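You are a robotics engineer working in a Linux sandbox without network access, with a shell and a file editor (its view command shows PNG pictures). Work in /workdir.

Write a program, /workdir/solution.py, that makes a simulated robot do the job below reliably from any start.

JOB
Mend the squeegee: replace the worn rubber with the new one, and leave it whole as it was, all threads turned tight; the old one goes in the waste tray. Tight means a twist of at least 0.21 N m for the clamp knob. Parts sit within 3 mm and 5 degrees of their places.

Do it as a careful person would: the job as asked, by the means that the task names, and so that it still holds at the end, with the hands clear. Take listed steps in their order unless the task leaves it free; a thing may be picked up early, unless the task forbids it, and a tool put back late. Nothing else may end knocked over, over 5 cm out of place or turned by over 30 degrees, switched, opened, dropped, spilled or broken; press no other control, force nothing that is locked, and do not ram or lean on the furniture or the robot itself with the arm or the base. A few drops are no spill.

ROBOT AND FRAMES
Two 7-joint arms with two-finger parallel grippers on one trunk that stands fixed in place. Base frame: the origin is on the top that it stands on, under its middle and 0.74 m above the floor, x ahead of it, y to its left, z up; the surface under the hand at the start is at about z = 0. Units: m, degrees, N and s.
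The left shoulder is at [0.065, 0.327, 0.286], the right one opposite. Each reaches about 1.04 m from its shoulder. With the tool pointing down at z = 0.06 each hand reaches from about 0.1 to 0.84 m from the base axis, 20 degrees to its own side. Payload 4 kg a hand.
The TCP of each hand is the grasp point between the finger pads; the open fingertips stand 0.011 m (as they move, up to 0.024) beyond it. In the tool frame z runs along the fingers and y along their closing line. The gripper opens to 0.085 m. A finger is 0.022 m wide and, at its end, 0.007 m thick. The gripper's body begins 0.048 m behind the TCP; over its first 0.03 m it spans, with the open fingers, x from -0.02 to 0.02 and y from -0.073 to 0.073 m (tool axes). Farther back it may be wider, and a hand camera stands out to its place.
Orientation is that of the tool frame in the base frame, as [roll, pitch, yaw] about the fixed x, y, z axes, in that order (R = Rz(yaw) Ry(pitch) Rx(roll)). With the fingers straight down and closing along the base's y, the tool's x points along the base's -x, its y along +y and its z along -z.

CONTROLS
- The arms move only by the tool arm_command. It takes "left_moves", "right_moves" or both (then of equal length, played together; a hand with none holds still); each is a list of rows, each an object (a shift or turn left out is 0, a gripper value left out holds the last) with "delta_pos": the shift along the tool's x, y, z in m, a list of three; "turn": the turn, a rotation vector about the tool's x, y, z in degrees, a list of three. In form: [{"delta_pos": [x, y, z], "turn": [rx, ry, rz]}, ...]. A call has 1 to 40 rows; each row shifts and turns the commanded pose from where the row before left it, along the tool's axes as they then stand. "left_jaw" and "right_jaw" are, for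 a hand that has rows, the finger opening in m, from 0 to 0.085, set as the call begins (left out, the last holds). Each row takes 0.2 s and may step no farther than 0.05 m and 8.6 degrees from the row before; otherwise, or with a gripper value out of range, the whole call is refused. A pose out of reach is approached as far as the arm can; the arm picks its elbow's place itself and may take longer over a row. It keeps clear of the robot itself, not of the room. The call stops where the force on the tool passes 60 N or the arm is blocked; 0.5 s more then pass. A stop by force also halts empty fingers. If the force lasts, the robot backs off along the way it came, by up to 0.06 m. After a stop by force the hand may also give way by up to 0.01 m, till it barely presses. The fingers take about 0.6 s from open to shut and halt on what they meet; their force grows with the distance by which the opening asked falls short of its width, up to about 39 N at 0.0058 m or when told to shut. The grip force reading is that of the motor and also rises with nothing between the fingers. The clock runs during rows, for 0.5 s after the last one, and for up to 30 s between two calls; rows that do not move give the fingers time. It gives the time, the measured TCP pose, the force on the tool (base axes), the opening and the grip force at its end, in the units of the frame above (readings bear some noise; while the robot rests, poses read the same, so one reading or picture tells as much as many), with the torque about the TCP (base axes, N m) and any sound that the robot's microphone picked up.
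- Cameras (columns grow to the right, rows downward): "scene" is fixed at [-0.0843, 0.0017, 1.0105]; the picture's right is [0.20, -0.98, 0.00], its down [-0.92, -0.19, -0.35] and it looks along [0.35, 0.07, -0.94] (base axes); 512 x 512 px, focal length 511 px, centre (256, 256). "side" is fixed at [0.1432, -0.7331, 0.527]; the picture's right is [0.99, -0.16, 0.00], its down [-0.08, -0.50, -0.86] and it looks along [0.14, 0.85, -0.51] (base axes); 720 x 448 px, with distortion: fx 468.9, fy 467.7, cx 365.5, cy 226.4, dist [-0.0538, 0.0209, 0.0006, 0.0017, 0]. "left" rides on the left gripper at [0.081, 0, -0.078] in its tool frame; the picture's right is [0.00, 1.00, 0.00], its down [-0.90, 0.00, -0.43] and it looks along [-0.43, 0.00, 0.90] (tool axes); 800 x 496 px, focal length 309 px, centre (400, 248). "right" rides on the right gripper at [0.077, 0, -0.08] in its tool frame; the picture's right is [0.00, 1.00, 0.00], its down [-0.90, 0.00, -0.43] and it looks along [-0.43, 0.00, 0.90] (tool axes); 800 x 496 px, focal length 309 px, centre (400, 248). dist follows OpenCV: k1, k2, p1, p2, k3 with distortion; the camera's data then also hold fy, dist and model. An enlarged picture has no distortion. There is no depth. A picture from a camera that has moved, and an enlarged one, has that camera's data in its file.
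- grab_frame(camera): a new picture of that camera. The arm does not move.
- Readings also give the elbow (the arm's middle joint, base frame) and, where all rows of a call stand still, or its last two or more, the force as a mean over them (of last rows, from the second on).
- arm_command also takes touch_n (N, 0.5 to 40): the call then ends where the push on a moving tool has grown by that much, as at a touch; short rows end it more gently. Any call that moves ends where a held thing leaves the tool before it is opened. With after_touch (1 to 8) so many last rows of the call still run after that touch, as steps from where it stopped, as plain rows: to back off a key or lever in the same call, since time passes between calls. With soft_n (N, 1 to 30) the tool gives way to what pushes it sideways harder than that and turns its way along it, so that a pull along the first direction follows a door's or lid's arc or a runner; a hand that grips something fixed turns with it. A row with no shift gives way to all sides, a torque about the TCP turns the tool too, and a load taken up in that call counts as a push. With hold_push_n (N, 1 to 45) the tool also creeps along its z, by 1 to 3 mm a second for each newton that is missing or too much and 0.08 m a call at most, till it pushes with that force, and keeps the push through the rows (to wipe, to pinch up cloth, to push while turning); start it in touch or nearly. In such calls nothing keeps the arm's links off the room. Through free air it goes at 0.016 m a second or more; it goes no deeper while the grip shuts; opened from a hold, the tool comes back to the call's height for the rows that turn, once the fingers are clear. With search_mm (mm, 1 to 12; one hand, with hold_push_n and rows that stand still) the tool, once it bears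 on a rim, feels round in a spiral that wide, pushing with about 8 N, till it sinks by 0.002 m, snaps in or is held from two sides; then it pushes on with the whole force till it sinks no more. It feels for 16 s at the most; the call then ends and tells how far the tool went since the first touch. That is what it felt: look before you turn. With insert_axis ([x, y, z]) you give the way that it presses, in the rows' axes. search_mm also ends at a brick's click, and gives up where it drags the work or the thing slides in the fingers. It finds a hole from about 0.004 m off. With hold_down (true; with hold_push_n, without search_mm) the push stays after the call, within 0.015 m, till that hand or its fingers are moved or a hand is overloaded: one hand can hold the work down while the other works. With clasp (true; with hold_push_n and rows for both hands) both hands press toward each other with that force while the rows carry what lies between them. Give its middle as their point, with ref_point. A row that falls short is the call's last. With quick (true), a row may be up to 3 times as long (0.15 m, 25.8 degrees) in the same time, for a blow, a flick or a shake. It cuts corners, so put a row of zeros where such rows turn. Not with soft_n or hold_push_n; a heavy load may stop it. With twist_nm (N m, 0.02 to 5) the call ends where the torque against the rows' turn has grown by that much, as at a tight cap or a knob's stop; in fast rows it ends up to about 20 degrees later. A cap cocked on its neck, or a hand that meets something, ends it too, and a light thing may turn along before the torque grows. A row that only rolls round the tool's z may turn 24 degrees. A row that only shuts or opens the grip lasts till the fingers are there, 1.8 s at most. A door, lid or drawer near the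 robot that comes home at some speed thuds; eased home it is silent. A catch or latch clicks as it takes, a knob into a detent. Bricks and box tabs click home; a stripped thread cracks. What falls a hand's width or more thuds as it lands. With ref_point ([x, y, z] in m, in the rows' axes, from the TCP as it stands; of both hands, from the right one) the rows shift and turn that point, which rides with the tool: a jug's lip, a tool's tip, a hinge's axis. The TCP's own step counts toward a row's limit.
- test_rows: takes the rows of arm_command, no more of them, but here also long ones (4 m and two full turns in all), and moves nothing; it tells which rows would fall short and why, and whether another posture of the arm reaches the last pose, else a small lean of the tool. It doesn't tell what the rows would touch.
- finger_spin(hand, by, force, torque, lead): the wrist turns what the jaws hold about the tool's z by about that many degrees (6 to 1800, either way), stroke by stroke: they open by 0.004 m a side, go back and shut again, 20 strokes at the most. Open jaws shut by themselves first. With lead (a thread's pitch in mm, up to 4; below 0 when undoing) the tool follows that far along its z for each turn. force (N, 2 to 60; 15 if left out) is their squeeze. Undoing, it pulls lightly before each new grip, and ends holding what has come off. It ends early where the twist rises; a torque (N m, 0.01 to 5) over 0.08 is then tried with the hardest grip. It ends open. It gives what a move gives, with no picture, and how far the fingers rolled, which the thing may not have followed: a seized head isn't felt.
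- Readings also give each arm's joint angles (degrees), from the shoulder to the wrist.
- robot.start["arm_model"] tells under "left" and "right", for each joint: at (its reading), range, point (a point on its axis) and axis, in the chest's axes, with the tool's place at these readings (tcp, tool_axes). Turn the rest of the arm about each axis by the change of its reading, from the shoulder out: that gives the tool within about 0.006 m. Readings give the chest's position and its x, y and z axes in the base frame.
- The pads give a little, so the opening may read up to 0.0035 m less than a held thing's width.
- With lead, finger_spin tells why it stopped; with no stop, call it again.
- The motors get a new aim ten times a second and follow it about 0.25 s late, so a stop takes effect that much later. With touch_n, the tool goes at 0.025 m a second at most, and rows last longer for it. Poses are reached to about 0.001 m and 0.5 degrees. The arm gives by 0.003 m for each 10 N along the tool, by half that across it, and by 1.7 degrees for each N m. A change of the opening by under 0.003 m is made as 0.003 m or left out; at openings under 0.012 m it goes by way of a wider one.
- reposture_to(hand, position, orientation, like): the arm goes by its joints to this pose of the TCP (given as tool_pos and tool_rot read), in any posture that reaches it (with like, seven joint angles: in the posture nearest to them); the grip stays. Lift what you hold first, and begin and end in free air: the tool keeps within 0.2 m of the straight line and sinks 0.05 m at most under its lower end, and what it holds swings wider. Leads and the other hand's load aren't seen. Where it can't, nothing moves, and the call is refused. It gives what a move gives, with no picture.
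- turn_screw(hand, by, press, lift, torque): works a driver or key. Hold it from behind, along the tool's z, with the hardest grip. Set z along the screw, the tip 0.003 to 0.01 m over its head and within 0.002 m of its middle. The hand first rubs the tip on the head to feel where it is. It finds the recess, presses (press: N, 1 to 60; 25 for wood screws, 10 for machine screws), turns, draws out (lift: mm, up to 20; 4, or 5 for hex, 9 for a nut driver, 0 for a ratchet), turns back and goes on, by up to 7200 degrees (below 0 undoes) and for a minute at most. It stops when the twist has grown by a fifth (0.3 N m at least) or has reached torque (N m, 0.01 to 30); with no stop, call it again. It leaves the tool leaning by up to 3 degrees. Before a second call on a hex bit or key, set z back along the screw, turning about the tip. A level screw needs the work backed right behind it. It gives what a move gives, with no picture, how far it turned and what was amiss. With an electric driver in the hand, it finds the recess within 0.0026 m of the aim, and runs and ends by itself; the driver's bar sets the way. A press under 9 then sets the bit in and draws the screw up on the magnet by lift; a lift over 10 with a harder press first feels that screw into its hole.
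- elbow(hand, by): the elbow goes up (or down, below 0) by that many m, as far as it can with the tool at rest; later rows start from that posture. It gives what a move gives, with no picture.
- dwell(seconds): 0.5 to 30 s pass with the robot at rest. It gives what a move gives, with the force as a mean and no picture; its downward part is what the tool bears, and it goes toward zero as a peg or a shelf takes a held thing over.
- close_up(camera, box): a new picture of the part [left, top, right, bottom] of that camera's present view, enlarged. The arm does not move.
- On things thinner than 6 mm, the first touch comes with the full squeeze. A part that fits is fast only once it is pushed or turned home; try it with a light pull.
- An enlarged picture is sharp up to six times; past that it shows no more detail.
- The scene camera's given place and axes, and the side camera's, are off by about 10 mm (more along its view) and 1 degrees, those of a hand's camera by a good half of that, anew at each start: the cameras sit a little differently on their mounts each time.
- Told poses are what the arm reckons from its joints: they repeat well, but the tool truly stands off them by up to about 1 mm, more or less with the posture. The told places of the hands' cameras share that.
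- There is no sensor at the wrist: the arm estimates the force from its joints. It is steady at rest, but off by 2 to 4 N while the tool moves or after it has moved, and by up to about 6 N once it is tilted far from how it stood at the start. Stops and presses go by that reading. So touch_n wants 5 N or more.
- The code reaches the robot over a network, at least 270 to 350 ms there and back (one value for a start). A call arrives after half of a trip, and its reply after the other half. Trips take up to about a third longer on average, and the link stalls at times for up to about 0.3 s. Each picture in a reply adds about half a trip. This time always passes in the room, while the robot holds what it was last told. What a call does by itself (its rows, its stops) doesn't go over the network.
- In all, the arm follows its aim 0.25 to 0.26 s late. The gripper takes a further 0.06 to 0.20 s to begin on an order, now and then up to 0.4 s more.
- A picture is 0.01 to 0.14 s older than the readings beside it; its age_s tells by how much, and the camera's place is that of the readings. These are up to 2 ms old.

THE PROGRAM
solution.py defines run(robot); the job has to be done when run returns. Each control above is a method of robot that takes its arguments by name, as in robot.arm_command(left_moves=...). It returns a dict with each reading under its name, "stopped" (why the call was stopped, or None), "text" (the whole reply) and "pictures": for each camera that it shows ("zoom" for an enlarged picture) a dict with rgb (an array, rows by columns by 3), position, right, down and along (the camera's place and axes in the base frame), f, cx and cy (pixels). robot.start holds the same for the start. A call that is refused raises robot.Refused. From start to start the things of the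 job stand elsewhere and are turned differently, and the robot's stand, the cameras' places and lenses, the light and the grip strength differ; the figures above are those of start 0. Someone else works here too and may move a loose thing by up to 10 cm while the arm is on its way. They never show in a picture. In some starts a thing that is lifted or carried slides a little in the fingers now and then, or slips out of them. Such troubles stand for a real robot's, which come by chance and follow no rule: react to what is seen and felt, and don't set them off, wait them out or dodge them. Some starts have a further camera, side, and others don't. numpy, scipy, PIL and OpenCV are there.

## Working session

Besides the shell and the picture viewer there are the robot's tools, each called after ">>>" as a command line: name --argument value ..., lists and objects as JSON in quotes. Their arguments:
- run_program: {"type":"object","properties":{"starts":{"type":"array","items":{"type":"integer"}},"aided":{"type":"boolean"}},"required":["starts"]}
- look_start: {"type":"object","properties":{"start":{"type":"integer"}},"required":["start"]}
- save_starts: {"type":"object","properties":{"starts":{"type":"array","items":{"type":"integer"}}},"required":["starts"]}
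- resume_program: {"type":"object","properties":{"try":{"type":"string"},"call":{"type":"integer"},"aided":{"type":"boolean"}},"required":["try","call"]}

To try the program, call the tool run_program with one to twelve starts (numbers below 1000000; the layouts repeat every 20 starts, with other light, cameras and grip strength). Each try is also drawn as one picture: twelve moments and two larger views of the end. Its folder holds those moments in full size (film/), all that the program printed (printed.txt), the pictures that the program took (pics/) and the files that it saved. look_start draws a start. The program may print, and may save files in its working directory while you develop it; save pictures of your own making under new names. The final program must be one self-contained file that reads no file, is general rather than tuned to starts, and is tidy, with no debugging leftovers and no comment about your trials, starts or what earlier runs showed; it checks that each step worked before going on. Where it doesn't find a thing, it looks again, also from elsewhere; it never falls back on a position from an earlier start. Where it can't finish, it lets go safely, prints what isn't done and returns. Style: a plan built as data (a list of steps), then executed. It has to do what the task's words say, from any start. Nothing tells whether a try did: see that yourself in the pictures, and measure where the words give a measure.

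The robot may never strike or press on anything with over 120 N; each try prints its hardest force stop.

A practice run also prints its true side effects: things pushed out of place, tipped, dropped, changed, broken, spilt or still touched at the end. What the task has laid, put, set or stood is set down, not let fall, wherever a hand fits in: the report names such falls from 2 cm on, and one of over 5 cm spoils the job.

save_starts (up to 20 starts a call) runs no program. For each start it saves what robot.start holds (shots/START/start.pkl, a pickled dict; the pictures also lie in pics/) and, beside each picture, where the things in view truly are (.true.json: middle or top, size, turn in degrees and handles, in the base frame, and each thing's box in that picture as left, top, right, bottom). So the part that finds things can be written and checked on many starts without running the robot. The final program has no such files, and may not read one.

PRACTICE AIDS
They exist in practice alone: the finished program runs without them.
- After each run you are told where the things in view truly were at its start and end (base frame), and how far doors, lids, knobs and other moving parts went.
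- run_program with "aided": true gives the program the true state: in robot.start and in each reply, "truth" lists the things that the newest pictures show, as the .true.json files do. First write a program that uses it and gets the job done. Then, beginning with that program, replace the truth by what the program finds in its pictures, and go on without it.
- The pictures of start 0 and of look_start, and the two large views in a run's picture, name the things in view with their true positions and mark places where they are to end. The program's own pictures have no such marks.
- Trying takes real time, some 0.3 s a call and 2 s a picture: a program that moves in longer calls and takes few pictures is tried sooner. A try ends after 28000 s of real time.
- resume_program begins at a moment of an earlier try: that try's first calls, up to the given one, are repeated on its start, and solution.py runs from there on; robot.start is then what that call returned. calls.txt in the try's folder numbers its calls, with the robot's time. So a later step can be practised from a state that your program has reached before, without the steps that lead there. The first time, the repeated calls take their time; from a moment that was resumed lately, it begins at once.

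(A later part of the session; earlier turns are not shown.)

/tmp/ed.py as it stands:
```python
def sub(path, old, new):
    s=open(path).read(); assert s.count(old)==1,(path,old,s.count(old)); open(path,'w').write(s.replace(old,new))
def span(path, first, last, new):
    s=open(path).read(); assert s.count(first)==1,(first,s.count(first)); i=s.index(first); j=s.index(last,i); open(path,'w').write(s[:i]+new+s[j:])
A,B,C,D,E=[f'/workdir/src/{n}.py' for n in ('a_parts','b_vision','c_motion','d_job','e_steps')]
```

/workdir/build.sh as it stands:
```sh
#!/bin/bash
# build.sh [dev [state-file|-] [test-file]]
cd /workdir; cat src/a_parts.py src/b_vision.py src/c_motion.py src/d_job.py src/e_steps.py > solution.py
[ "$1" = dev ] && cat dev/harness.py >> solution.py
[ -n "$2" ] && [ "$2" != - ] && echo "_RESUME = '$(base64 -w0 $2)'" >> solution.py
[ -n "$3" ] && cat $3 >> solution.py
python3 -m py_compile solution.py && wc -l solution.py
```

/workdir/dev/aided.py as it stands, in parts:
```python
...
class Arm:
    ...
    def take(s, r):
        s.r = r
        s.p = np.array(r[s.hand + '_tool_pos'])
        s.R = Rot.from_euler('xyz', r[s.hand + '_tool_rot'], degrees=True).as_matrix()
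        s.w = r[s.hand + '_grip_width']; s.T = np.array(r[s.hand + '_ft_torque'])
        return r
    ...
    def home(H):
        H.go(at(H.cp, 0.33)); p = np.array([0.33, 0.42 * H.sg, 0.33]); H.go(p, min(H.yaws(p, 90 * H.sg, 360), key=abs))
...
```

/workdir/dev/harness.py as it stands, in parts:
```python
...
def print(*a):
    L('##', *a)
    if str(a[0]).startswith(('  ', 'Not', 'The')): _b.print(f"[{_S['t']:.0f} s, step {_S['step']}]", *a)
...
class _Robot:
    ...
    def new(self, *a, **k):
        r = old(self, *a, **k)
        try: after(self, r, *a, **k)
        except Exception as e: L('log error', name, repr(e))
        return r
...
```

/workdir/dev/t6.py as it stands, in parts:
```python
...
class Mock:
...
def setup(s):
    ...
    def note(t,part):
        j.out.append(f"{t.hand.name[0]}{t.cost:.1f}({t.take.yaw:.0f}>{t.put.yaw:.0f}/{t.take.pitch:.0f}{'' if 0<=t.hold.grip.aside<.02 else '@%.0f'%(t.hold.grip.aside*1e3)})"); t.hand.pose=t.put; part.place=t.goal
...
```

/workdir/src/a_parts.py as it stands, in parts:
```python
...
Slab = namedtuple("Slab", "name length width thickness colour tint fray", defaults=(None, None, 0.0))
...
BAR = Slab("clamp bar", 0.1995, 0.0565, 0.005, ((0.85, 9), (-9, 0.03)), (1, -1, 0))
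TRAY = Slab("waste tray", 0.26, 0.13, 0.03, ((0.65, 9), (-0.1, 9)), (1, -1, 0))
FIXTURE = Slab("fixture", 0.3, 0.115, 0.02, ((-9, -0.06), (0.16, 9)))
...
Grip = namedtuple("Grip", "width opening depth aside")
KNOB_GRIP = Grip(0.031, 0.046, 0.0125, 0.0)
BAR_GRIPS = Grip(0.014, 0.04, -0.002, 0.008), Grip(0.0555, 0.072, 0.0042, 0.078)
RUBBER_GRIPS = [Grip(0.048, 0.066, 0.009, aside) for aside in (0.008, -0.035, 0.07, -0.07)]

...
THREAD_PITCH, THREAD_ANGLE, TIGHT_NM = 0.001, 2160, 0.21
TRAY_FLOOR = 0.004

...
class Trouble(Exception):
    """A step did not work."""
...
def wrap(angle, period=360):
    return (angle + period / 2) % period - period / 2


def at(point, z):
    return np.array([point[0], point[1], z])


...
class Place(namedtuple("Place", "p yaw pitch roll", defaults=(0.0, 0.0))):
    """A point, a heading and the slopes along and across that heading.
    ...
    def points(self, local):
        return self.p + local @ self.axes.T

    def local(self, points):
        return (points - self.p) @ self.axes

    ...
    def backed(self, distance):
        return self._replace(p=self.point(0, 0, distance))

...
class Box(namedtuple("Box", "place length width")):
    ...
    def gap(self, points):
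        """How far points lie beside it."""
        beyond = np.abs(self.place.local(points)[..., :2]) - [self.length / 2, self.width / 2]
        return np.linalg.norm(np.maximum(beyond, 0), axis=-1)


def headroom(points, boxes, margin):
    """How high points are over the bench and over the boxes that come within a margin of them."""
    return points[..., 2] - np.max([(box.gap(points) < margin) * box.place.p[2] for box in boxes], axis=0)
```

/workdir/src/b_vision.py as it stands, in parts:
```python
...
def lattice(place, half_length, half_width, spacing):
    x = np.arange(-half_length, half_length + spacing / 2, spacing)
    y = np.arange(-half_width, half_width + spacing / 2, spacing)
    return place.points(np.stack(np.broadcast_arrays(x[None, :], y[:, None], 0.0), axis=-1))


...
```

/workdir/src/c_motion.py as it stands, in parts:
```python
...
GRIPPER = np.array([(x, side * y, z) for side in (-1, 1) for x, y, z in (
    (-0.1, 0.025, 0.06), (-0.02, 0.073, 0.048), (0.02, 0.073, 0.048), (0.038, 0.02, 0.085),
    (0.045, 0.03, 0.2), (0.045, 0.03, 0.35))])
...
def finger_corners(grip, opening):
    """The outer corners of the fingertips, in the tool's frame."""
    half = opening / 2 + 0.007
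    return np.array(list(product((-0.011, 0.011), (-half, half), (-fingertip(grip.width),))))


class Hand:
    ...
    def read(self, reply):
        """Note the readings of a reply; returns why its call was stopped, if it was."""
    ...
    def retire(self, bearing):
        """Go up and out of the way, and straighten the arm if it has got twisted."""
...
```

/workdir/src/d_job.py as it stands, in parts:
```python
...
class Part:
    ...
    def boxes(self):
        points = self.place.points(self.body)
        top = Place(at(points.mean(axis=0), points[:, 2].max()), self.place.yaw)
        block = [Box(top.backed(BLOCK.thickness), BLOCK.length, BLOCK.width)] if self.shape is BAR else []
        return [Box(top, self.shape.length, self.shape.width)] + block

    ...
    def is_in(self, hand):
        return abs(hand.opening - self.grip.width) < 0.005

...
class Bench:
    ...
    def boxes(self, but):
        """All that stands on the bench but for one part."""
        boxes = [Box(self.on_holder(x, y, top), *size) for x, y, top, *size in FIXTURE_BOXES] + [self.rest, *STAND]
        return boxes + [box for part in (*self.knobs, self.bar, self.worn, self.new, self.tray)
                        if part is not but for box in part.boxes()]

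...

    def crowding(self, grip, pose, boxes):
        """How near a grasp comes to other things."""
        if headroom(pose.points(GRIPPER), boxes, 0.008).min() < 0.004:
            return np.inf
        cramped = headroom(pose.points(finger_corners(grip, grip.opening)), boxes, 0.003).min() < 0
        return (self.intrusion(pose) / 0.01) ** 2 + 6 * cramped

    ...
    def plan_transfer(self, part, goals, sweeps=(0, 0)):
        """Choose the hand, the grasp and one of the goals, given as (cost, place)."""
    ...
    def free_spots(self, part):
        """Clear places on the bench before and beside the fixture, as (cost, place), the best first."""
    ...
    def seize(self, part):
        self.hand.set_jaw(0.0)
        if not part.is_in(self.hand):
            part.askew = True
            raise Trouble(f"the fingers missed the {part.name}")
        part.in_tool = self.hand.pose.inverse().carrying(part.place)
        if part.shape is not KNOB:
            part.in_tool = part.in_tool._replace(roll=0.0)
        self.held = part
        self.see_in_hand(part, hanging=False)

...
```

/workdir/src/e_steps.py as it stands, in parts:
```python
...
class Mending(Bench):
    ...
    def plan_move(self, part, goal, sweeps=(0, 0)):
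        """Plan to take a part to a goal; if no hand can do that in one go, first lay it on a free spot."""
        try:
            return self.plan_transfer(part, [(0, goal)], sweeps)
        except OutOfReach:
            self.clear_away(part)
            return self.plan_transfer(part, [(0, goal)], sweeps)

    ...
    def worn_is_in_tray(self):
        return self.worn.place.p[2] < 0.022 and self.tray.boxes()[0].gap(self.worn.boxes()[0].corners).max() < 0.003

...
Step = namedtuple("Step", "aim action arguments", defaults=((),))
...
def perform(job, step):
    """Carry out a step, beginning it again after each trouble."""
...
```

```bash
cd /workdir; python3 - <<'E'
exec(open('/tmp/ed.py').read())
sub(A,'TRAY = Slab("waste tray", 0.26, 0.13, 0.03,','TRAY = Slab("waste tray", 0.2588, 0.1292, 0.03,')
sub(A,'Grip(0.0555, 0.072, 0.0042, 0.078)','Grip(0.0565, 0.072, 0.0042, 0.078)')
sub(A,'RUBBER_GRIPS = [Grip(0.048, 0.066, 0.009, aside) for aside in (0.008, -0.035, 0.07, -0.07)]',
 'RUBBER_GRIPS = [Grip(0.048, 0.066, depth, aside) for depth, aside in (\n    (0.009, 0.008), (0.009, -0.035), (0.008, 0.06), (0.008, -0.06), (0.005, 0.085), (0.005, -0.085))]')
sub(A,'TRAY_FLOOR = 0.004','TRAY_FLOOR, TRAY_WALL = 0.004, 0.003')
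sub(D,'''    def crowding(self, grip, pose, boxes):
        """How near a grasp comes to other things."""
        if headroom(pose.points(GRIPPER), boxes, 0.008).min() < 0.004:
            return np.inf
''','''    def catches_tray(self, grip, pose):
        """Whether the fingers would come down on the tray's wall or shut on it."""
        swept = np.vstack([finger_corners(grip, opening) for opening in np.linspace(grip.width - 0.014, grip.opening, 5)])
        x, y, z = self.tray.place.local(pose.points(np.vstack([swept * [share, 1, 1] for share in (1, 0.35)]))).T
        outside = np.maximum(np.abs(x) - TRAY.length / 2, np.abs(y) - TRAY.width / 2)
        return np.any((z < 0.001) & (np.abs(outside + TRAY_WALL / 2) < TRAY_WALL / 2 + 0.0025))

    def crowding(self, grip, pose, boxes):
        """How near a grasp comes to other things."""
        if headroom(pose.points(GRIPPER), boxes, 0.008).min() < 0.004 or self.catches_tray(grip, pose):
            return np.inf
''')
sub(D,'''        if not part.is_in(self.hand):
            part.askew = True
            raise Trouble(f"the fingers missed the {part.name}")
''','''        if not part.is_in(self.hand) or self.hand.opening > part.grip.width + 0.0022:
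            part.askew = True
            raise Trouble(f"the fingers did not shut on the {part.name} alone")
''')
E
cat dev/t18.py; cat runs/028_start9/calls.txt | sed -n '355,372p' | cut -c1-150
```

```text
from t6 import *
import copy
from multiprocessing import Pool
def one(s):
    rng=np.random.default_rng(s); j,d=setup(s); note=j.note; res=[]
    for part,sw in ((j.knobs[0],(120,0)),(j.knobs[1],(120,0)),(j.bar,(0,0))):
        t=j.plan_transfer(part,j.free_spots(part),sw); note(t,part); part.wound=0
    note(j.plan_move(j.worn,j.tray.place.backed(-.016)),j.worn)
    def trial(part,goal,sw,n,turn):
        home=part.place; bad=via=tot=0; worst=[]
        while tot<n:
            part.place=Place(at(home.p+rng.uniform(.03,.1)*unit(rng.uniform(0,360)),part.shape.thickness),home.yaw+rng.uniform(-turn,turn))
            pts=part.place.points(part.body); obst=j.boxes(part)+[Box(Place(at(h.shoulder,0),0),.13,.13) for h in j.both]
            if min(b.gap(pts).min() for b in obst)<.004:
                if rng.random()<.002: tot+=1
                continue
            tot+=1; j.out=[]; p=part.place
            try: t=j.plan_move(part,goal,sw); via+='VIA' in j.out
            except Trouble: bad+=1; worst.append((np.round(p.p[:2]*1e3).tolist(),round(p.yaw)))
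        part.place=home; res.append(f'{part.name}: via {via} bad {bad} {worst}')
        note(j.plan_move(part,goal,sw),part)
    trial(j.new,j.on_holder(0,SLOT_Y,SLOT_TOP),(0,0),10,25)
    trial(j.bar,j.on_holder(0,BAR_Y,BAR_TOP),(0,0),20,25)
    for k in j.knobs: trial(k,j.on_stud(k),(0,-120),20,0)
    return s,res
if __name__=='__main__':
    for s,r in Pool(4).imap(one,range(20)): print(s,*r,sep=' | ')
355 677.2 s dwell
356 677.5 s grab_frame
357 679.4 s arm_command
358 683.4 s arm_command
359 685.0 s arm_command
360 686.7 s arm_command
361 688.3 s arm_command
362 690.0 s arm_command
363 691.3 s dwell
364 691.6 s grab_frame
365 692.2 s test_rows
366 693.8 s arm_command
367 695.2 s dwell
368 695.6 s grab_frame
369 697.2 s arm_command
370 697.8 s test_rows
371 699.2 s arm_command
372 700.5 s dwell
```

```bash
cd /workdir; cat > dev/t19.py <<'E'
from t6 import *
from multiprocessing import Pool
from scipy.optimize import linprog
def rest(j,xy,yaw,part):
    fl=Place(at(xy,0),yaw); loc=lattice(Place(np.zeros(3),0),.1,.025,.002).reshape(-1,3); pts=fl.points(loc)
    x,y,_=j.tray.place.local(pts).T; o=np.maximum(np.abs(x)-.13,np.abs(y)-.065)
    h=np.where(o>0,0,np.where(o>-.003,.03,.004))
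    h=np.maximum(h,np.max([(b.gap(pts)==0)*b.place.p[2] for b in j.boxes(part)[:-1]],axis=0))
    r=linprog([1,0,0],-np.c_[np.ones(len(h)),loc[:,:2]],-h,bounds=[(None,None)]*3); z,a,b=r.x
    return Place(at(xy,z+.01),yaw,-np.degrees(np.arctan(a)),np.degrees(np.arctan(b)))
def one(s):
    rng=np.random.default_rng(s); j,d=setup(s); note=j.note
    for part,sw in ((j.knobs[0],(120,0)),(j.knobs[1],(120,0)),(j.bar,(0,0))):
        t=j.plan_transfer(part,j.free_spots(part),sw); note(t,part); part.wound=0
    goal=j.tray.place.backed(-.016); t=j.plan_move(j.worn,goal); home=j.worn.place; bad=[]; via=0; grips=[]
    for i in range(25):
        f=rng.uniform(.2,.95); xy=home.p+(goal.p-home.p)*f+rng.normal(0,.008,3); yaw=home.yaw+(t.put.yaw-t.take.yaw)*f+rng.normal(0,4)
        j.worn.place=p=rest(j,xy,yaw,j.worn); j.out=[]; j.worn.askew=True
        if j.worn_is_in_tray(): continue
        try: u=j.plan_move(j.worn,goal); via+='VIA' in j.out; grips.append(RUBBER_GRIPS.index(u.hold.grip))
        except Trouble: bad.append((np.round(j.tray.place.local(p.p)*1e3).tolist(),round(wrap(p.yaw-goal.yaw,180)),round(p.pitch),round(p.roll)))
    return s,via,np.bincount(grips,minlength=6),bad
if __name__=='__main__':
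    for r in Pool(4).imap(one,range(20)): print(*r,sep=' | ')
E
cd dev; time python3 t19.py; python3 t6.py | tail -22 | cut -c1-220
```

```text
0 | 0 | [14  3  1  2  0  2] | []
1 | 0 | [18  0  4  1  2  0] | []
2 | 0 | [21  3  0  0  0  0] | []
3 | 0 | [18  4  1  0  0  0] | []
4 | 0 | [20  0  0  0  0  2] | []
5 | 0 | [16  7  0  0  0  0] | []
6 | 0 | [20  2  0  1  0  1] | []
7 | 0 | [ 6 16  0  3  0  0] | []
8 | 0 | [18  3  0  2  0  0] | []
9 | 0 | [16  3  0  3  0  2] | []
10 | 0 | [15  4  0  3  0  0] | []
11 | 0 | [19  2  1  0  2  0] | []
12 | 0 | [17  1  0  7  0  0] | []
13 | 0 | [18  1  0  3  0  2] | []
14 | 0 | [18  4  0  2  0  0] | []
15 | 0 | [16  3  4  0  2  0] | []
16 | 0 | [17  0  6  0  1  1] | []
17 | 0 | [20  2  0  3  0  0] | []
18 | 0 | [15  4  3  1  2  0] | []
19 | 0 | [17  4  0  1  0  1] | []
0 r3.2(-120>0/0) r4.0(-100>20/0) r2.1(-90>-90/0) l12.4(90>100/0) r10.2(-66>-90/20) r0.0(-90>-90/0) r0.2(0>0/0) r0.0(0>-120/0) r0.5(20>20/0) r0.1(0>-120/0) 2.0
1 r2.6(-120>0/0) r3.7(-120>20/0) r2.1(-90>-90/0) r12.3(-90>-109/0) r7.5(-113>-90/10) r0.0(-90>-90/0) r0.2(0>0/0) r0.0(0>-120/0) r0.7(20>0/0) r0.0(0>-120/0) 2.1
2 r3.2(-120>0/0) r3.9(-120>0/0) r2.1(-90>-90/0) r12.1(-90>-85/0) r6.5(-112>-90/0) r0.0(-90>-90/0) r0.2(0>0/0) r0.0(0>-120/0) r1.5(0>0/0) r0.0(0>-120/0) 2.1
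3 r2.7(-120>0/0) r3.3(-120>0/0) r2.1(-90>-90/0) l12.4(90>84/0) l7.9(101>90/10) l0.2(90>90/0) r0.2(0>0/0) r0.0(0>-120/0) r0.3(0>0/0) r0.0(0>-120/0) 2.1
4 r2.6(-120>0/0) r4.5(-120>0/0) r2.1(-90>-90/0) r15.0(-90>-58/20) l6.8(126>90/0) l0.0(90>90/0) l0.3(120>120/0) l0.0(120>0/0) l0.3(120>120/0) l0.0(120>0/0) 2.1
5 r2.6(-120>0/0) r3.7(-120>20/0) r2.1(-90>-90/0) l13.7(90>71/10) l7.6(68>90/10) l0.0(90>90/0) r0.2(0>0/0) r0.0(0>-120/0) r0.7(20>0/0) r0.0(0>-120/0) 2.2
6 r3.0(-120>0/0) r2.9(-120>0/0) r2.1(-90>-90/0) l12.7(90>63/0) l8.9(61>90/20) l0.0(90>90/0) r0.2(0>0/0) r0.0(0>-120/0) r0.3(0>0/0) r0.0(0>-120/0) 2.1
7 r5.8(-260>-140/0) r8.3(-260>-140/0) r2.1(-180>-180/0) r19.8(-180>-203/35) r6.2(-170>-180/0) r0.0(-180>-180/0) r2.8(-140>-140/0) r3.4(-140>-220/0) r4.0(-140>-140/0) r7.7(-140>-240/0) 1.9
8 r2.7(-120>0/0) r3.3(-120>0/0) r2.5(-90>-90/0) l12.6(90>109/0) l8.5(65>90/10) l0.0(90>90/0) r0.2(0>0/0) r0.0(0>-120/0) r0.3(0>0/0) r0.0(0>-120/0) 2.1
9 r3.3(-120>0/0) r3.7(-120>20/0) r2.1(-90>-90/0) l12.4(90>101/0) r6.3(-104>-90/0) r0.0(-90>-90/0) r0.2(0>0/0) r0.0(0>-120/0) r0.7(20>0/0) r0.0(0>-120/0) 2.1
10 r2.6(-120>0/0) r3.9(-120>0/0) r2.1(-90>-90/0) l15.1(90>89/0) r6.3(-82>-90/0) r0.0(-90>-90/0) r0.2(0>0/0) r0.0(0>-120/0) r0.3(0>0/0) r0.0(0>-120/0) 1.9
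11 r3.0(-120>0/0) l2.9(0>120/0) l1.9(90>90/0) r12.4(-90>-78/0) r6.2(-99>-90/0) r0.0(-90>-90/0) r0.2(0>0/0) r0.0(0>-120/0) l0.1(120>120/0) l0.0(120>0/0) 2.0
12 r2.6(-120>0/0) l3.1(0>120/0) l1.9(90>90/0) l14.9(90>93/20) l6.7(53>90/0) l0.0(90>90/0) l0.1(120>120/0) l0.0(120>0/0) l0.3(120>120/0) l0.0(120>0/0) 1.9
13 r4.4(-120>-20/0) l4.3(0>140/0) l2.5(90>90/0) l13.5(90>79/10) r8.8(-96>-90/0) l0.0(90>90/0) l0.8(80>100/0) l0.1(120>0/0) l0.7(140>120/0) l0.0(120>0/0) 1.7
14 r2.8(-120>0/0) r4.2(-120>0/0) l4.8(90>90/0) l13.1(90>91/10) r6.4(-80>-90/0) l0.8(90>90/0) r0.2(0>0/0) r0.0(0>-120/0) r0.5(0>0/0) r0.4(0>-120/0) 1.7
15 r2.9(-120>0/0) l2.9(0>120/0) l1.9(90>90/0) r12.8(-90>-57/0) r6.4(-70>-90/0) r0.0(-90>-90/0) r0.2(0>0/0) r0.0(0>-120/0) l0.1(120>120/0) l0.0(120>0/0) 1.8
16 l3.3(0>120/0) l3.0(0>120/0) r2.2(-90>-90/0) r14.0(-90>-122/0) VIA l17.1(88>90/35@-35) r8.2(-90>-90/10) r0.0(-90>-90/0) r0.8(20>20/0) r0.0(20>-100/0) l0.1(120>120/0) l0.0(120>0/0) 2.2
17 r2.6(-120>0/0) r4.0(-120>0/0) r2.1(-90>-90/0) l14.4(90>96/10) r6.2(-77>-90/0) r0.0(-90>-90/0) r0.2(0>0/0) r0.0(0>-120/0) r0.3(0>0/0) r0.0(0>-120/0) 1.9
18 r2.6(-120>0/0) l2.9(0>120/0) l1.9(90>90/0) r12.8(-90>-58/0) r7.2(-86>-90/10) r0.0(-90>-90/0) r0.2(0>0/0) r0.0(0>-120/0) l0.1(120>120/0) l0.0(120>0/0) 1.8
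19 r3.2(-120>0/0) r4.1(-120>-20/0) r2.0(-90>-90/0) l12.6(90>109/0) l6.8(61>90/0) l0.0(90>90/0) r0.2(0>0/0) r0.0(0>-120/0) r0.7(-20>0/0) r0.2(0>-120/0) 2.0
real	0m41.999s
user	1m15.866s
sys	0m4.464s
```

```bash
cd /workdir; cat > dev/test_rim.py <<'E'

def _TEST(job):
    job.worn.grips = job.new.grips = RUBBER_GRIPS
    print('  result', perform(job, Step('', job.throw_out_worn)))
    job.retire()
E
./build.sh dev runs/028_start9/state0369.z dev/test_rim.py
```

```text
1693 solution.py
```

>>> resume_program --try "028_start9" --call 369 --aided true

```text
start 9: the program ran to its end; ended at 756 s after 38 calls; force stops 0; side effects: none; picture: runs/029_start9/film.png
truly, at the start (base frame, m): new rubber middle [0.277, 0.278, 0.019], turned -104.0 degrees; clamp bar middle [0.364, 0.01, 0.04], turned -90.0 degrees; clamp knob middle [0.378, 0.076, 0.045], turned -90.0 degrees; clamp knob middle [0.378, -0.056, 0.045], turned -90.0 degrees; worn rubber middle [0.34, 0.01, 0.025], turned -90.0 degrees; waste top [0.258, -0.278, 0.004], turned -79.0 degrees; squeegee leaflet middle [0.573, 0.073, 0.133], turned -97.0 degrees; squeegee holder middle [0.37, 0.01, 0.032], turned -90.0 degrees; waste tray middle [0.258, -0.278, 0.015], turned -79.0 degrees; carton middle [0.72, -0.45, 0.04], turned -85.0 degrees; ribbed rest middle [0.277, 0.278, 0.007], turned -104.0 degrees
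truly, at the end (base frame, m): new rubber middle [0.277, 0.278, 0.019], turned -104.0 degrees; clamp bar middle [0.101, 0.144, 0.011], turned -91.0 degrees; clamp knob middle [0.196, 0.067, 0.011], turned -124.0 degrees; clamp knob middle [0.17, -0.003, 0.011], turned 45.0 degrees; worn rubber middle [0.256, -0.274, 0.009], turned -81.0 degrees; waste top [0.258, -0.279, 0.004], turned -79.0 degrees
[744 s, step 7]   result True
real 53 robot 755.6
```

```bash
cd /workdir; cut -c1-220 runs/029_start9/log.txt; wc -l solution.py; tail -5 solution.py | cut -c1-150
```

```text
[0 #369]   state 7 throw_out_worn
[0 #370]   choose left cost 16.1 ([268.0, -133.0, 57.0], 97, -9, -1) ([243.0, -195.0, 30.0], 100, 0, 0)
[701 #373]   sight waste tray at [ 257.3 -278.3   30. ] ypr -79.9 0.0 0.0 ERR [-0.7  0.7  0. ] -0.9 tilt 0
[710 #381]   sight worn rubber at [ 277.  -214.4   28.3] ypr -82.2 9.5 -1.8 ASKEW ERR [-1.3 -0.6 -0.6] -0.2 tilt 9
[715 #383]   lower [0.6 0.1 0.1] [ 0.2 -0.1  0.2] [66, 49, 1, 81, 0, 60, 16]
[720 #387]   in hand w=0.048 [-89.7  -0.4 -17.1] [-179.2    4.6   -0.2] worn rubber at [ 277.9 -218.6   24.6] ypr -81.2 14.2 -2.1 ASKEW ERR [-0.5 -4.4 -4.2] 0.8 tilt 9
[726 #391]   in hand w=0.048 [-89.   -0.5 -19.4] [-179.     5.5   -0.2] worn rubber at [ 256.6 -278.    49.9] ypr -80.0 0.8 0.3 ASKEW ERR [ 0.6 -4.9 -6.1] 1.0 tilt 6
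[730 #393]   settle [-0.3  0.6  0.3] [0.3 0.3 0.4]
[734 #394]   > arm_command stopped in row 19 (left hand): touch
[736 #395]   > arm_command stopped in row 3 (left hand): touch
[736 #395]   lower [-0.2  0.8  9.4] [-0.  -0.1  0.1] [69, 47, -1, 90, 0, 37, 11]
[740 #399]   sight worn rubber at [ 255.3 -273.3   10. ] ypr -81.1 0.0 0.0 ERR [-0.7  0.7 -4. ] -0.1 tilt 0
[744 #402]   sight waste tray at [ 257.7 -278.9   30. ] ypr -79.7 0.0 0.0 ERR [-0.3  0.1 -0. ] -0.7 tilt 0
[744 #402] ##   result True
[756 #407]   retired left [-22, 1, 55, 96, -1, 83, 61]
1693 solution.py

def _TEST(job):
    job.worn.grips = job.new.grips = RUBBER_GRIPS
    print('  result', perform(job, Step('', job.throw_out_worn)))
    job.retire()
```

View /workdir/runs/029_start9/film.png

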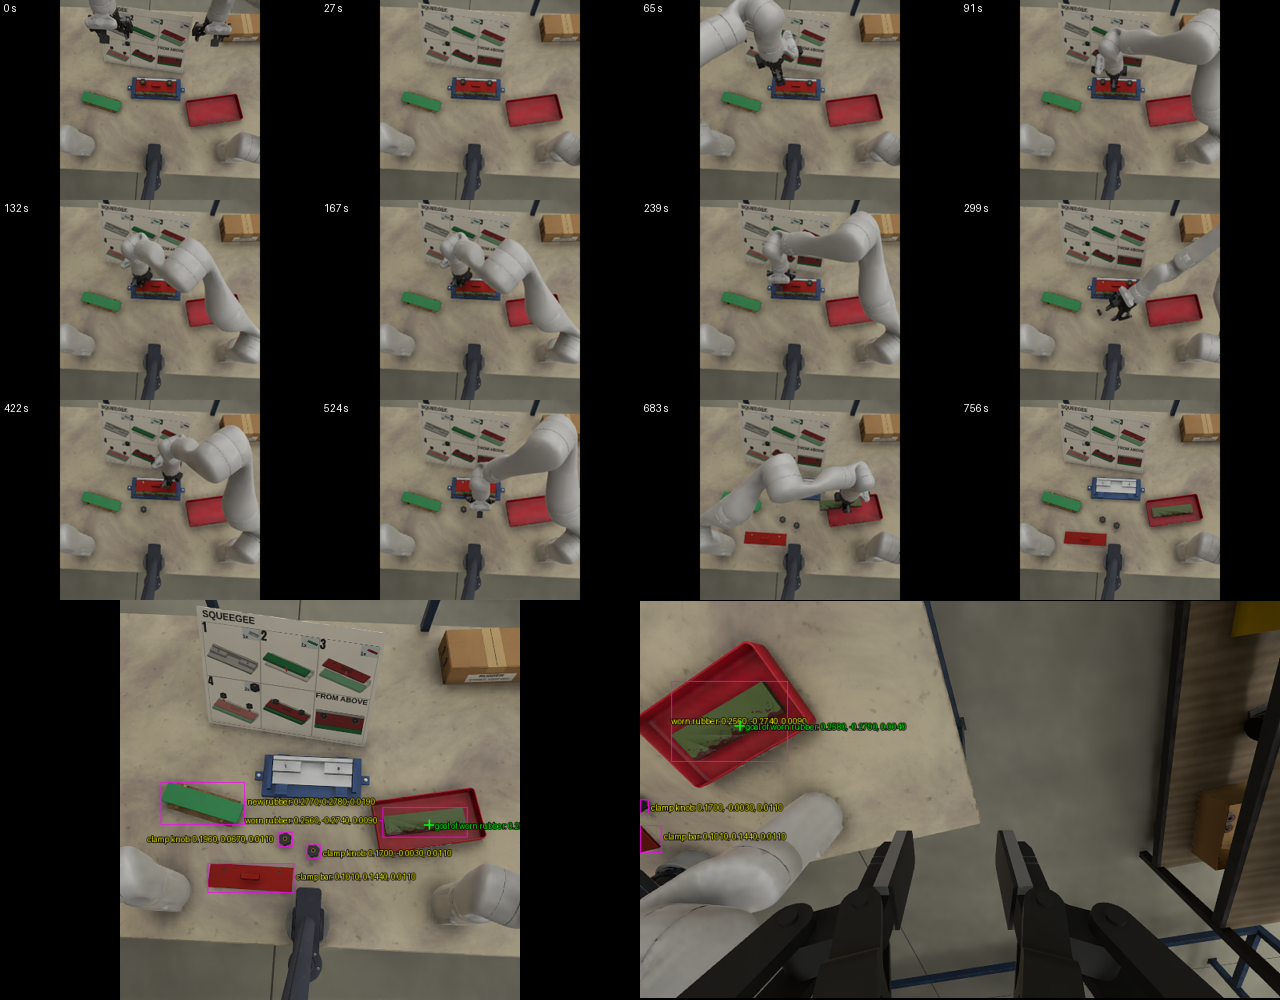

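```bash
cd /workdir; ./build.sh; grep -c "HARNESS\|_TEST" solution.py; cp solution.py dev/clean_v2.py; rm -rf dev/src_v2; cp -r src dev/src_v2
```

```text
1569 solution.py
0
```

>>> run_program --starts '[316,300,301,302,304,306,308,310,311,312,315,307]'

```text
start 316: the program ran to its end; ended at 1347 s after 759 calls; force stops 0; side effects: none; picture: runs/030_start316/film.png
truly, at the start (base frame, m): new rubber middle [0.183, 0.34, 0.019], turned -92.0 degrees; clamp bar middle [0.264, 0.06, 0.04], turned -90.0 degrees; clamp knob middle [0.278, 0.126, 0.045], turned -90.0 degrees; clamp knob middle [0.278, -0.006, 0.045], turned -90.0 degrees; worn rubber middle [0.24, 0.06, 0.025], turned -90.0 degrees; waste top [0.317, -0.245, 0.004], turned -122.0 degrees; squeegee leaflet middle [0.576, -0.048, 0.133], turned -89.0 degrees; squeegee holder middle [0.27, 0.06, 0.032], turned -90.0 degrees; waste tray middle [0.317, -0.245, 0.015], turned -122.0 degrees; ribbed rest middle [0.183, 0.34, 0.007], turned -92.0 degrees
truly, at the end (base frame, m): new rubber middle [0.24, 0.06, 0.025], turned -90.0 degrees; clamp bar middle [0.264, 0.059, 0.04], turned -91.0 degrees; clamp knob middle [0.278, 0.125, 0.045], turned -11.0 degrees; clamp knob middle [0.278, -0.007, 0.045], turned -11.0 degrees; worn rubber middle [0.317, -0.246, 0.009], turned -122.0 degrees; waste top [0.317, -0.246, 0.004], turned -122.0 degrees
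1. find the squeegee
2. calibrate the hands' cameras
3. find the new rubber and the waste tray
4. take off the first knob
5. take off the second knob
6. lift off the clamp bar
7. lay the worn rubber in the waste tray
8. lay the new rubber in the holder
9. put the clamp bar back
   the fingers did not shut on the clamp bar alone
   the clamp bar does not lie as expected
   what the hand held has slipped out
   no hand reaches there
10. put the first knob on
11. turn the first knob tight
12. put the second knob on
13. turn the second knob tight
14. take the hands clear
The squeegee is mended.

start 300: the program ran to its end; ended at 1036 s after 548 calls; force stops 0; side effects: none; picture: runs/030_start300/film.png
truly, at the start (base frame, m): new rubber middle [0.199, 0.39, 0.019], turned -66.0 degrees; clamp bar middle [0.314, 0.11, 0.04], turned -90.0 degrees; clamp knob middle [0.328, 0.176, 0.045], turned -90.0 degrees; clamp knob middle [0.328, 0.044, 0.045], turned -90.0 degrees; worn rubber middle [0.29, 0.11, 0.025], turned -90.0 degrees; waste top [0.233, -0.19, 0.004], turned -80.0 degrees; squeegee holder middle [0.32, 0.11, 0.032], turned -90.0 degrees; squeegee leaflet middle [0.567, 0.121, 0.133], turned -71.0 degrees; waste tray middle [0.233, -0.19, 0.015], turned -80.0 degrees; ribbed rest middle [0.199, 0.39, 0.007], turned -66.0 degrees
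truly, at the end (base frame, m): new rubber middle [0.29, 0.11, 0.025], turned -90.0 degrees; clamp bar middle [0.314, 0.11, 0.04], turned -90.0 degrees; clamp knob middle [0.328, 0.175, 0.045], turned -1.0 degrees; clamp knob middle [0.328, 0.043, 0.045], turned 69.0 degrees; worn rubber middle [0.234, -0.191, 0.009], turned -80.0 degrees; waste top [0.232, -0.191, 0.004], turned -80.0 degrees; ribbed rest middle [0.199, 0.391, 0.007], turned -67.0 degrees
1. find the squeegee
2. calibrate the hands' cameras
3. find the new rubber and the waste tray
4. take off the first knob
5. take off the second knob
6. lift off the clamp bar
7. lay the worn rubber in the waste tray
8. lay the new rubber in the holder
9. put the clamp bar back
10. put the first knob on
11. turn the first knob tight
12. put the second knob on
   the fingers did not shut on the second knob alone
   the second knob does not lie as expected
13. turn the second knob tight
14. take the hands clear
The squeegee is mended.

start 301: the program ran to its end; ended at 974 s after 523 calls; force stops 0; side effects: none; picture: runs/030_start301/film.png
truly, at the start (base frame, m): new rubber middle [0.316, 0.317, 0.019], turned -113.0 degrees; clamp bar middle [0.364, 0.01, 0.04], turned -90.0 degrees; clamp knob middle [0.378, 0.076, 0.045], turned -90.0 degrees; clamp knob middle [0.378, -0.056, 0.045], turned -90.0 degrees; worn rubber middle [0.34, 0.01, 0.025], turned -90.0 degrees; waste top [0.355, -0.339, 0.004], turned -109.0 degrees; squeegee holder middle [0.37, 0.01, 0.032], turned -90.0 degrees; ribbed rest middle [0.316, 0.317, 0.007], turned -113.0 degrees; squeegee leaflet middle [0.612, -0.05, 0.133], turned -101.0 degrees; waste tray middle [0.355, -0.339, 0.015], turned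 -109.0 degrees
truly, at the end (base frame, m): new rubber middle [0.339, 0.01, 0.025], turned -90.0 degrees; clamp bar middle [0.364, 0.01, 0.04], turned -91.0 degrees; clamp knob middle [0.378, 0.076, 0.045], turned 23.0 degrees; clamp knob middle [0.378, -0.056, 0.045], turned -1.0 degrees; worn rubber middle [0.355, -0.338, 0.009], turned -109.0 degrees; waste top [0.355, -0.339, 0.004], turned -109.0 degrees
1. find the squeegee
2. calibrate the hands' cameras
3. find the new rubber and the waste tray
4. take off the first knob
5. take off the second knob
6. lift off the clamp bar
7. lay the worn rubber in the waste tray
8. lay the new rubber in the holder
9. put the clamp bar back
10. put the first knob on
11. turn the first knob tight
12. put the second knob on
13. turn the second knob tight
14. take the hands clear
The squeegee is mended.

start 302: the program ran to its end; ended at 930 s after 495 calls; force stops 0; side effects: none; picture: runs/030_start302/film.png
truly, at the start (base frame, m): new rubber middle [0.231, 0.309, 0.019], turned -112.0 degrees; clamp bar middle [0.314, 0.06, 0.04], turned -90.0 degrees; clamp knob middle [0.328, 0.126, 0.045], turned -90.0 degrees; clamp knob middle [0.328, -0.006, 0.045], turned -90.0 degrees; worn rubber middle [0.29, 0.06, 0.025], turned -90.0 degrees; waste top [0.391, -0.296, 0.004], turned -85.0 degrees; squeegee leaflet middle [0.543, 0.152, 0.133], turned -91.0 degrees; squeegee holder middle [0.32, 0.06, 0.032], turned -90.0 degrees; ribbed rest middle [0.231, 0.309, 0.007], turned -112.0 degrees; waste tray middle [0.391, -0.296, 0.015], turned -85.0 degrees
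truly, at the end (base frame, m): new rubber middle [0.29, 0.061, 0.025], turned -90.0 degrees; clamp bar middle [0.314, 0.061, 0.04], turned -90.0 degrees; clamp knob middle [0.329, 0.127, 0.045], turned 1.0 degrees; clamp knob middle [0.328, -0.005, 0.045], turned -1.0 degrees; worn rubber middle [0.393, -0.295, 0.009], turned -85.0 degrees; waste top [0.391, -0.296, 0.004], turned -85.0 degrees
1. find the squeegee
2. calibrate the hands' cameras
3. find the new rubber and the waste tray
4. take off the first knob
5. take off the second knob
6. lift off the clamp bar
7. lay the worn rubber in the waste tray
8. lay the new rubber in the holder
9. put the clamp bar back
10. put the first knob on
11. turn the first knob tight
12. put the second knob on
13. turn the second knob tight
14. take the hands clear
The squeegee is mended.

start 304: the program ran to its end; ended at 955 s after 523 calls; force stops 0; side effects: none; picture: runs/030_start304/film.png
truly, at the start (base frame, m): new rubber middle [0.392, 0.301, 0.019], turned -54.0 degrees; clamp bar middle [0.364, -0.04, 0.04], turned -90.0 degrees; clamp knob middle [0.378, 0.026, 0.045], turned -90.0 degrees; clamp knob middle [0.378, -0.106, 0.045], turned -90.0 degrees; worn rubber middle [0.34, -0.04, 0.025], turned -90.0 degrees; waste top [0.286, -0.376, 0.004], turned -58.0 degrees; squeegee holder middle [0.37, -0.04, 0.032], turned -90.0 degrees; squeegee leaflet middle [0.582, -0.104, 0.133], turned -99.0 degrees; ribbed rest middle [0.392, 0.301, 0.007], turned -54.0 degrees; waste tray middle [0.286, -0.376, 0.015], turned -58.0 degrees
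truly, at the end (base frame, m): new rubber middle [0.34, -0.04, 0.025], turned -90.0 degrees; clamp bar middle [0.364, -0.041, 0.04], turned -90.0 degrees; clamp knob middle [0.379, 0.026, 0.045], turned -24.0 degrees; clamp knob middle [0.378, -0.106, 0.045], turned 3.0 degrees; worn rubber middle [0.287, -0.377, 0.009], turned -58.0 degrees; waste top [0.286, -0.376, 0.004], turned -58.0 degrees
1. find the squeegee
2. calibrate the hands' cameras
3. find the new rubber and the waste tray
4. take off the first knob
5. take off the second knob
6. lift off the clamp bar
7. lay the worn rubber in the waste tray
8. lay the new rubber in the holder
9. put the clamp bar back
10. put the first knob on
11. turn the first knob tight
12. put the second knob on
13. turn the second knob tight
14. take the hands clear
The squeegee is mended.

start 306: the program ran to its end; ended at 1007 s after 528 calls; force stops 0; side effects: none; picture: runs/030_start306/film.png
truly, at the start (base frame, m): new rubber middle [0.287, 0.347, 0.019], turned -119.0 degrees; clamp bar middle [0.364, 0.06, 0.04], turned -90.0 degrees; clamp knob middle [0.378, 0.126, 0.045], turned -90.0 degrees; clamp knob middle [0.378, -0.006, 0.045], turned -90.0 degrees; worn rubber middle [0.34, 0.06, 0.025], turned -90.0 degrees; waste top [0.288, -0.287, 0.004], turned -117.0 degrees; squeegee holder middle [0.37, 0.06, 0.032], turned -90.0 degrees; squeegee leaflet middle [0.666, 0.08, 0.133], turned -76.0 degrees; ribbed rest middle [0.287, 0.347, 0.007], turned -119.0 degrees; waste tray middle [0.288, -0.287, 0.015], turned -117.0 degrees
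truly, at the end (base frame, m): new rubber middle [0.34, 0.06, 0.025], turned -90.0 degrees; clamp bar middle [0.363, 0.06, 0.04], turned -91.0 degrees; clamp knob middle [0.378, 0.125, 0.045], turned -18.0 degrees; clamp knob middle [0.378, -0.007, 0.045], turned -14.0 degrees; worn rubber middle [0.289, -0.288, 0.009], turned -117.0 degrees; waste top [0.288, -0.287, 0.004], turned -117.0 degrees
1. find the squeegee
2. calibrate the hands' cameras
3. find the new rubber and the waste tray
4. take off the first knob
5. take off the second knob
6. lift off the clamp bar
7. lay the worn rubber in the waste tray
8. lay the new rubber in the holder
9. put the clamp bar back
10. put the first knob on
11. turn the first knob tight
12. put the second knob on
13. turn the second knob tight
14. take the hands clear
The squeegee is mended.

start 308: the program ran to its end; ended at 985 s after 525 calls; force stops 0; side effects: none; picture: runs/030_start308/film.png
truly, at the start (base frame, m): new rubber middle [0.31, 0.363, 0.019], turned -115.0 degrees; clamp bar middle [0.364, 0.06, 0.04], turned -90.0 degrees; clamp knob middle [0.378, 0.126, 0.045], turned -90.0 degrees; clamp knob middle [0.378, -0.006, 0.045], turned -90.0 degrees; worn rubber middle [0.34, 0.06, 0.025], turned -90.0 degrees; waste top [0.315, -0.24, 0.004], turned -71.0 degrees; squeegee leaflet middle [0.563, -0.02, 0.133], turned -94.0 degrees; ribbed rest middle [0.31, 0.363, 0.007], turned -115.0 degrees; squeegee holder middle [0.37, 0.06, 0.032], turned -90.0 degrees; waste tray middle [0.315, -0.24, 0.015], turned -71.0 degrees; carton middle [0.72, -0.4, 0.04], turned -85.0 degrees
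truly, at the end (base frame, m): new rubber middle [0.34, 0.06, 0.025], turned -90.0 degrees; clamp bar middle [0.364, 0.06, 0.04], turned -91.0 degrees; clamp knob middle [0.378, 0.126, 0.045], turned -6.0 degrees; clamp knob middle [0.378, -0.006, 0.045], turned 11.0 degrees; worn rubber middle [0.316, -0.24, 0.009], turned -71.0 degrees; waste top [0.315, -0.241, 0.004], turned -71.0 degrees
1. find the squeegee
2. calibrate the hands' cameras
3. find the new rubber and the waste tray
4. take off the first knob
5. take off the second knob
6. lift off the clamp bar
7. lay the worn rubber in the waste tray
8. lay the new rubber in the holder
9. put the clamp bar back
10. put the first knob on
11. turn the first knob tight
12. put the second knob on
13. turn the second knob tight
14. take the hands clear
The squeegee is mended.

start 310: the program ran to its end; ended at 953 s after 511 calls; force stops 0; side effects: none; picture: runs/030_start310/film.png
truly, at the start (base frame, m): new rubber middle [0.304, 0.29, 0.019], turned -82.0 degrees; clamp bar middle [0.314, 0.01, 0.04], turned -90.0 degrees; clamp knob middle [0.328, 0.076, 0.045], turned -90.0 degrees; clamp knob middle [0.328, -0.056, 0.045], turned -90.0 degrees; worn rubber middle [0.29, 0.01, 0.025], turned -90.0 degrees; waste top [0.207, -0.304, 0.004], turned -91.0 degrees; squeegee leaflet middle [0.619, -0.056, 0.133], turned -90.0 degrees; ribbed rest middle [0.304, 0.29, 0.007], turned -82.0 degrees; squeegee holder middle [0.32, 0.01, 0.032], turned -90.0 degrees; waste tray middle [0.207, -0.304, 0.015], turned -91.0 degrees
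truly, at the end (base frame, m): new rubber middle [0.29, 0.01, 0.025], turned -90.0 degrees; clamp bar middle [0.314, 0.01, 0.04], turned -91.0 degrees; clamp knob middle [0.328, 0.076, 0.045], turned -4.0 degrees; clamp knob middle [0.328, -0.056, 0.045], turned -13.0 degrees; worn rubber middle [0.209, -0.305, 0.009], turned -91.0 degrees; waste top [0.208, -0.305, 0.004], turned -91.0 degrees
1. find the squeegee
2. calibrate the hands' cameras
3. find the new rubber and the waste tray
4. take off the first knob
5. take off the second knob
6. lift off the clamp bar
7. lay the worn rubber in the waste tray
8. lay the new rubber in the holder
9. put the clamp bar back
10. put the first knob on
11. turn the first knob tight
12. put the second knob on
13. turn the second knob tight
14. take the hands clear
The squeegee is mended.

start 311: the program ran to its end; ended at 952 s after 517 calls; force stops 0; side effects: none; picture: runs/030_start311/film.png
truly, at the start (base frame, m): new rubber middle [0.248, 0.231, 0.019], turned -99.0 degrees; clamp bar middle [0.364, -0.09, 0.04], turned -90.0 degrees; clamp knob middle [0.378, -0.024, 0.045], turned -90.0 degrees; clamp knob middle [0.378, -0.156, 0.045], turned -90.0 degrees; worn rubber middle [0.34, -0.09, 0.025], turned -90.0 degrees; waste top [0.455, -0.414, 0.004], turned -78.0 degrees; waste tray middle [0.455, -0.414, 0.015], turned -78.0 degrees; squeegee leaflet middle [0.594, -0.009, 0.133], turned -106.0 degrees; squeegee holder middle [0.37, -0.09, 0.032], turned -90.0 degrees; carton middle [0.72, -0.55, 0.04], turned -85.0 degrees
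truly, at the end (base frame, m): new rubber middle [0.34, -0.09, 0.025], turned -90.0 degrees; clamp bar middle [0.364, -0.09, 0.04], turned -90.0 degrees; clamp knob middle [0.379, -0.024, 0.045], turned -3.0 degrees; clamp knob middle [0.378, -0.156, 0.045], turned 3.0 degrees; worn rubber middle [0.457, -0.414, 0.009], turned -78.0 degrees; waste top [0.455, -0.414, 0.004], turned -78.0 degrees
1. find the squeegee
2. calibrate the hands' cameras
3. find the new rubber and the waste tray
4. take off the first knob
5. take off the second knob
6. lift off the clamp bar
7. lay the worn rubber in the waste tray
8. lay the new rubber in the holder
9. put the clamp bar back
10. put the first knob on
11. turn the first knob tight
12. put the second knob on
13. turn the second knob tight
14. take the hands clear
The squeegee is mended.

start 312: the program ran to its end; ended at 995 s after 529 calls; force stops 0; side effects: none; picture: runs/030_start312/film.png
truly, at the start (base frame, m): new rubber middle [0.393, 0.247, 0.019], turned -127.0 degrees; clamp bar middle [0.364, -0.09, 0.04], turned -90.0 degrees; clamp knob middle [0.378, -0.024, 0.045], turned -90.0 degrees; clamp knob middle [0.378, -0.156, 0.045], turned -90.0 degrees; worn rubber middle [0.34, -0.09, 0.025], turned -90.0 degrees; waste top [0.298, -0.415, 0.004], turned -87.0 degrees; squeegee leaflet middle [0.635, -0.05, 0.133], turned -97.0 degrees; squeegee holder middle [0.37, -0.09, 0.032], turned -90.0 degrees; ribbed rest middle [0.393, 0.247, 0.007], turned -127.0 degrees; waste tray middle [0.298, -0.415, 0.015], turned -87.0 degrees
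truly, at the end (base frame, m): new rubber middle [0.34, -0.09, 0.025], turned -90.0 degrees; clamp bar middle [0.363, -0.09, 0.04], turned -90.0 degrees; clamp knob middle [0.378, -0.025, 0.045], turned -18.0 degrees; clamp knob middle [0.378, -0.157, 0.045], turned -12.0 degrees; worn rubber middle [0.299, -0.417, 0.009], turned -87.0 degrees; waste top [0.298, -0.416, 0.004], turned -87.0 degrees; waste tray middle [0.298, -0.416, 0.015], turned -87.0 degrees
1. find the squeegee
2. calibrate the hands' cameras
3. find the new rubber and the waste tray
4. take off the first knob
5. take off the second knob
6. lift off the clamp bar
7. lay the worn rubber in the waste tray
8. lay the new rubber in the holder
9. put the clamp bar back
10. put the first knob on
11. turn the first knob tight
12. put the second knob on
13. turn the second knob tight
14. take the hands clear
The squeegee is mended.

start 315: the program ran to its end; ended at 927 s after 505 calls; force stops 0; side effects: none; picture: runs/030_start315/film.png
truly, at the start (base frame, m): new rubber middle [0.219, 0.254, 0.019], turned -70.0 degrees; clamp bar middle [0.314, -0.04, 0.04], turned -90.0 degrees; clamp knob middle [0.328, 0.026, 0.045], turned -90.0 degrees; clamp knob middle [0.328, -0.106, 0.045], turned -90.0 degrees; worn rubber middle [0.29, -0.04, 0.025], turned -90.0 degrees; waste top [0.379, -0.399, 0.004], turned -57.0 degrees; squeegee leaflet middle [0.59, 0.049, 0.133], turned -99.0 degrees; squeegee holder middle [0.32, -0.04, 0.032], turned -90.0 degrees; ribbed rest middle [0.219, 0.254, 0.007], turned -70.0 degrees; waste tray middle [0.379, -0.399, 0.015], turned -57.0 degrees; carton middle [0.67, -0.5, 0.04], turned -85.0 degrees
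truly, at the end (base frame, m): new rubber middle [0.289, -0.041, 0.025], turned -90.0 degrees; clamp bar middle [0.313, -0.04, 0.04], turned -90.0 degrees; clamp knob middle [0.328, 0.025, 0.045], turned -1.0 degrees; clamp knob middle [0.328, -0.107, 0.045], turned -19.0 degrees; worn rubber middle [0.379, -0.398, 0.009], turned -57.0 degrees; waste top [0.379, -0.399, 0.004], turned -57.0 degrees
1. find the squeegee
2. calibrate the hands' cameras
3. find the new rubber and the waste tray
4. take off the first knob
5. take off the second knob
6. lift off the clamp bar
7. lay the worn rubber in the waste tray
8. lay the new rubber in the holder
9. put the clamp bar back
10. put the first knob on
11. turn the first knob tight
12. put the second knob on
13. turn the second knob tight
14. take the hands clear
The squeegee is mended.

start 307: the program ran to its end; ended at 905 s after 457 calls; force stops 0; side effects: none; picture: runs/030_start307/film.png
truly, at the start (base frame, m): new rubber middle [0.357, -0.089, 0.019], turned 10.0 degrees; clamp bar middle [0.59, 0.014, 0.04], turned 0.0 degrees; clamp knob middle [0.524, 0.028, 0.045], turned 0.0 degrees; clamp knob middle [0.656, 0.028, 0.045], turned 0.0 degrees; worn rubber middle [0.59, -0.01, 0.025], turned 0.0 degrees; waste top [0.864, -0.089, 0.004], turned -23.0 degrees; squeegee leaflet middle [0.516, 0.273, 0.133], turned -11.0 degrees; squeegee holder middle [0.59, 0.02, 0.032], turned 0.0 degrees; ribbed rest middle [0.357, -0.089, 0.007], turned 10.0 degrees
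truly, at the end (base frame, m): new rubber middle [0.59, -0.011, 0.025], turned 0.0 degrees; clamp bar middle [0.591, 0.013, 0.04], turned 0.0 degrees; clamp knob middle [0.524, 0.029, 0.045], turned 81.0 degrees; clamp knob middle [0.656, 0.028, 0.045], turned 88.0 degrees; worn rubber middle [0.865, -0.087, 0.009], turned -23.0 degrees; waste top [0.864, -0.089, 0.004], turned -23.0 degrees; squeegee leaflet middle [0.516, 0.273, 0.133], turned -11.0 degrees
1. find the squeegee
2. calibrate the hands' cameras
3. find the new rubber and the waste tray
4. take off the first knob
5. take off the second knob
6. lift off the clamp bar
7. lay the worn rubber in the waste tray
8. lay the new rubber in the holder
9. put the clamp bar back
10. put the first knob on
11. turn the first knob tight
12. put the second knob on
13. turn the second knob tight
14. take the hands clear
The squeegee is mended.
```

```bash
cd /workdir; ls runs/030_start316/film | tail -4; python3 - <<'E'
from PIL import Image
import glob
fs=sorted(glob.glob('runs/030_start*/film.png'))
M=Image.new('RGB',(4*420,3*400))
for i,f in enumerate(fs):
    im=Image.open(f); M.paste(im.crop((110,600,530,1000)),(i%4*420,i//4*400))
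M.save('/tmp/a.png'); print([f[14:17] for f in fs])
E
cat runs/030_start316/printed.txt | head -30
```

```text
08_760s.png
09_937s.png
10_1098s.png
11_1347s.png
['300', '301', '302', '304', '306', '307', '308', '310', '311', '312', '315', '316']
1. find the squeegee
2. calibrate the hands' cameras
3. find the new rubber and the waste tray
4. take off the first knob
5. take off the second knob
6. lift off the clamp bar
7. lay the worn rubber in the waste tray
8. lay the new rubber in the holder
9. put the clamp bar back
   the fingers did not shut on the clamp bar alone
   the clamp bar does not lie as expected
   what the hand held has slipped out
   no hand reaches there
10. put the first knob on
11. turn the first knob tight
12. put the second knob on
13. turn the second knob tight
14. take the hands clear
The squeegee is mended.
```

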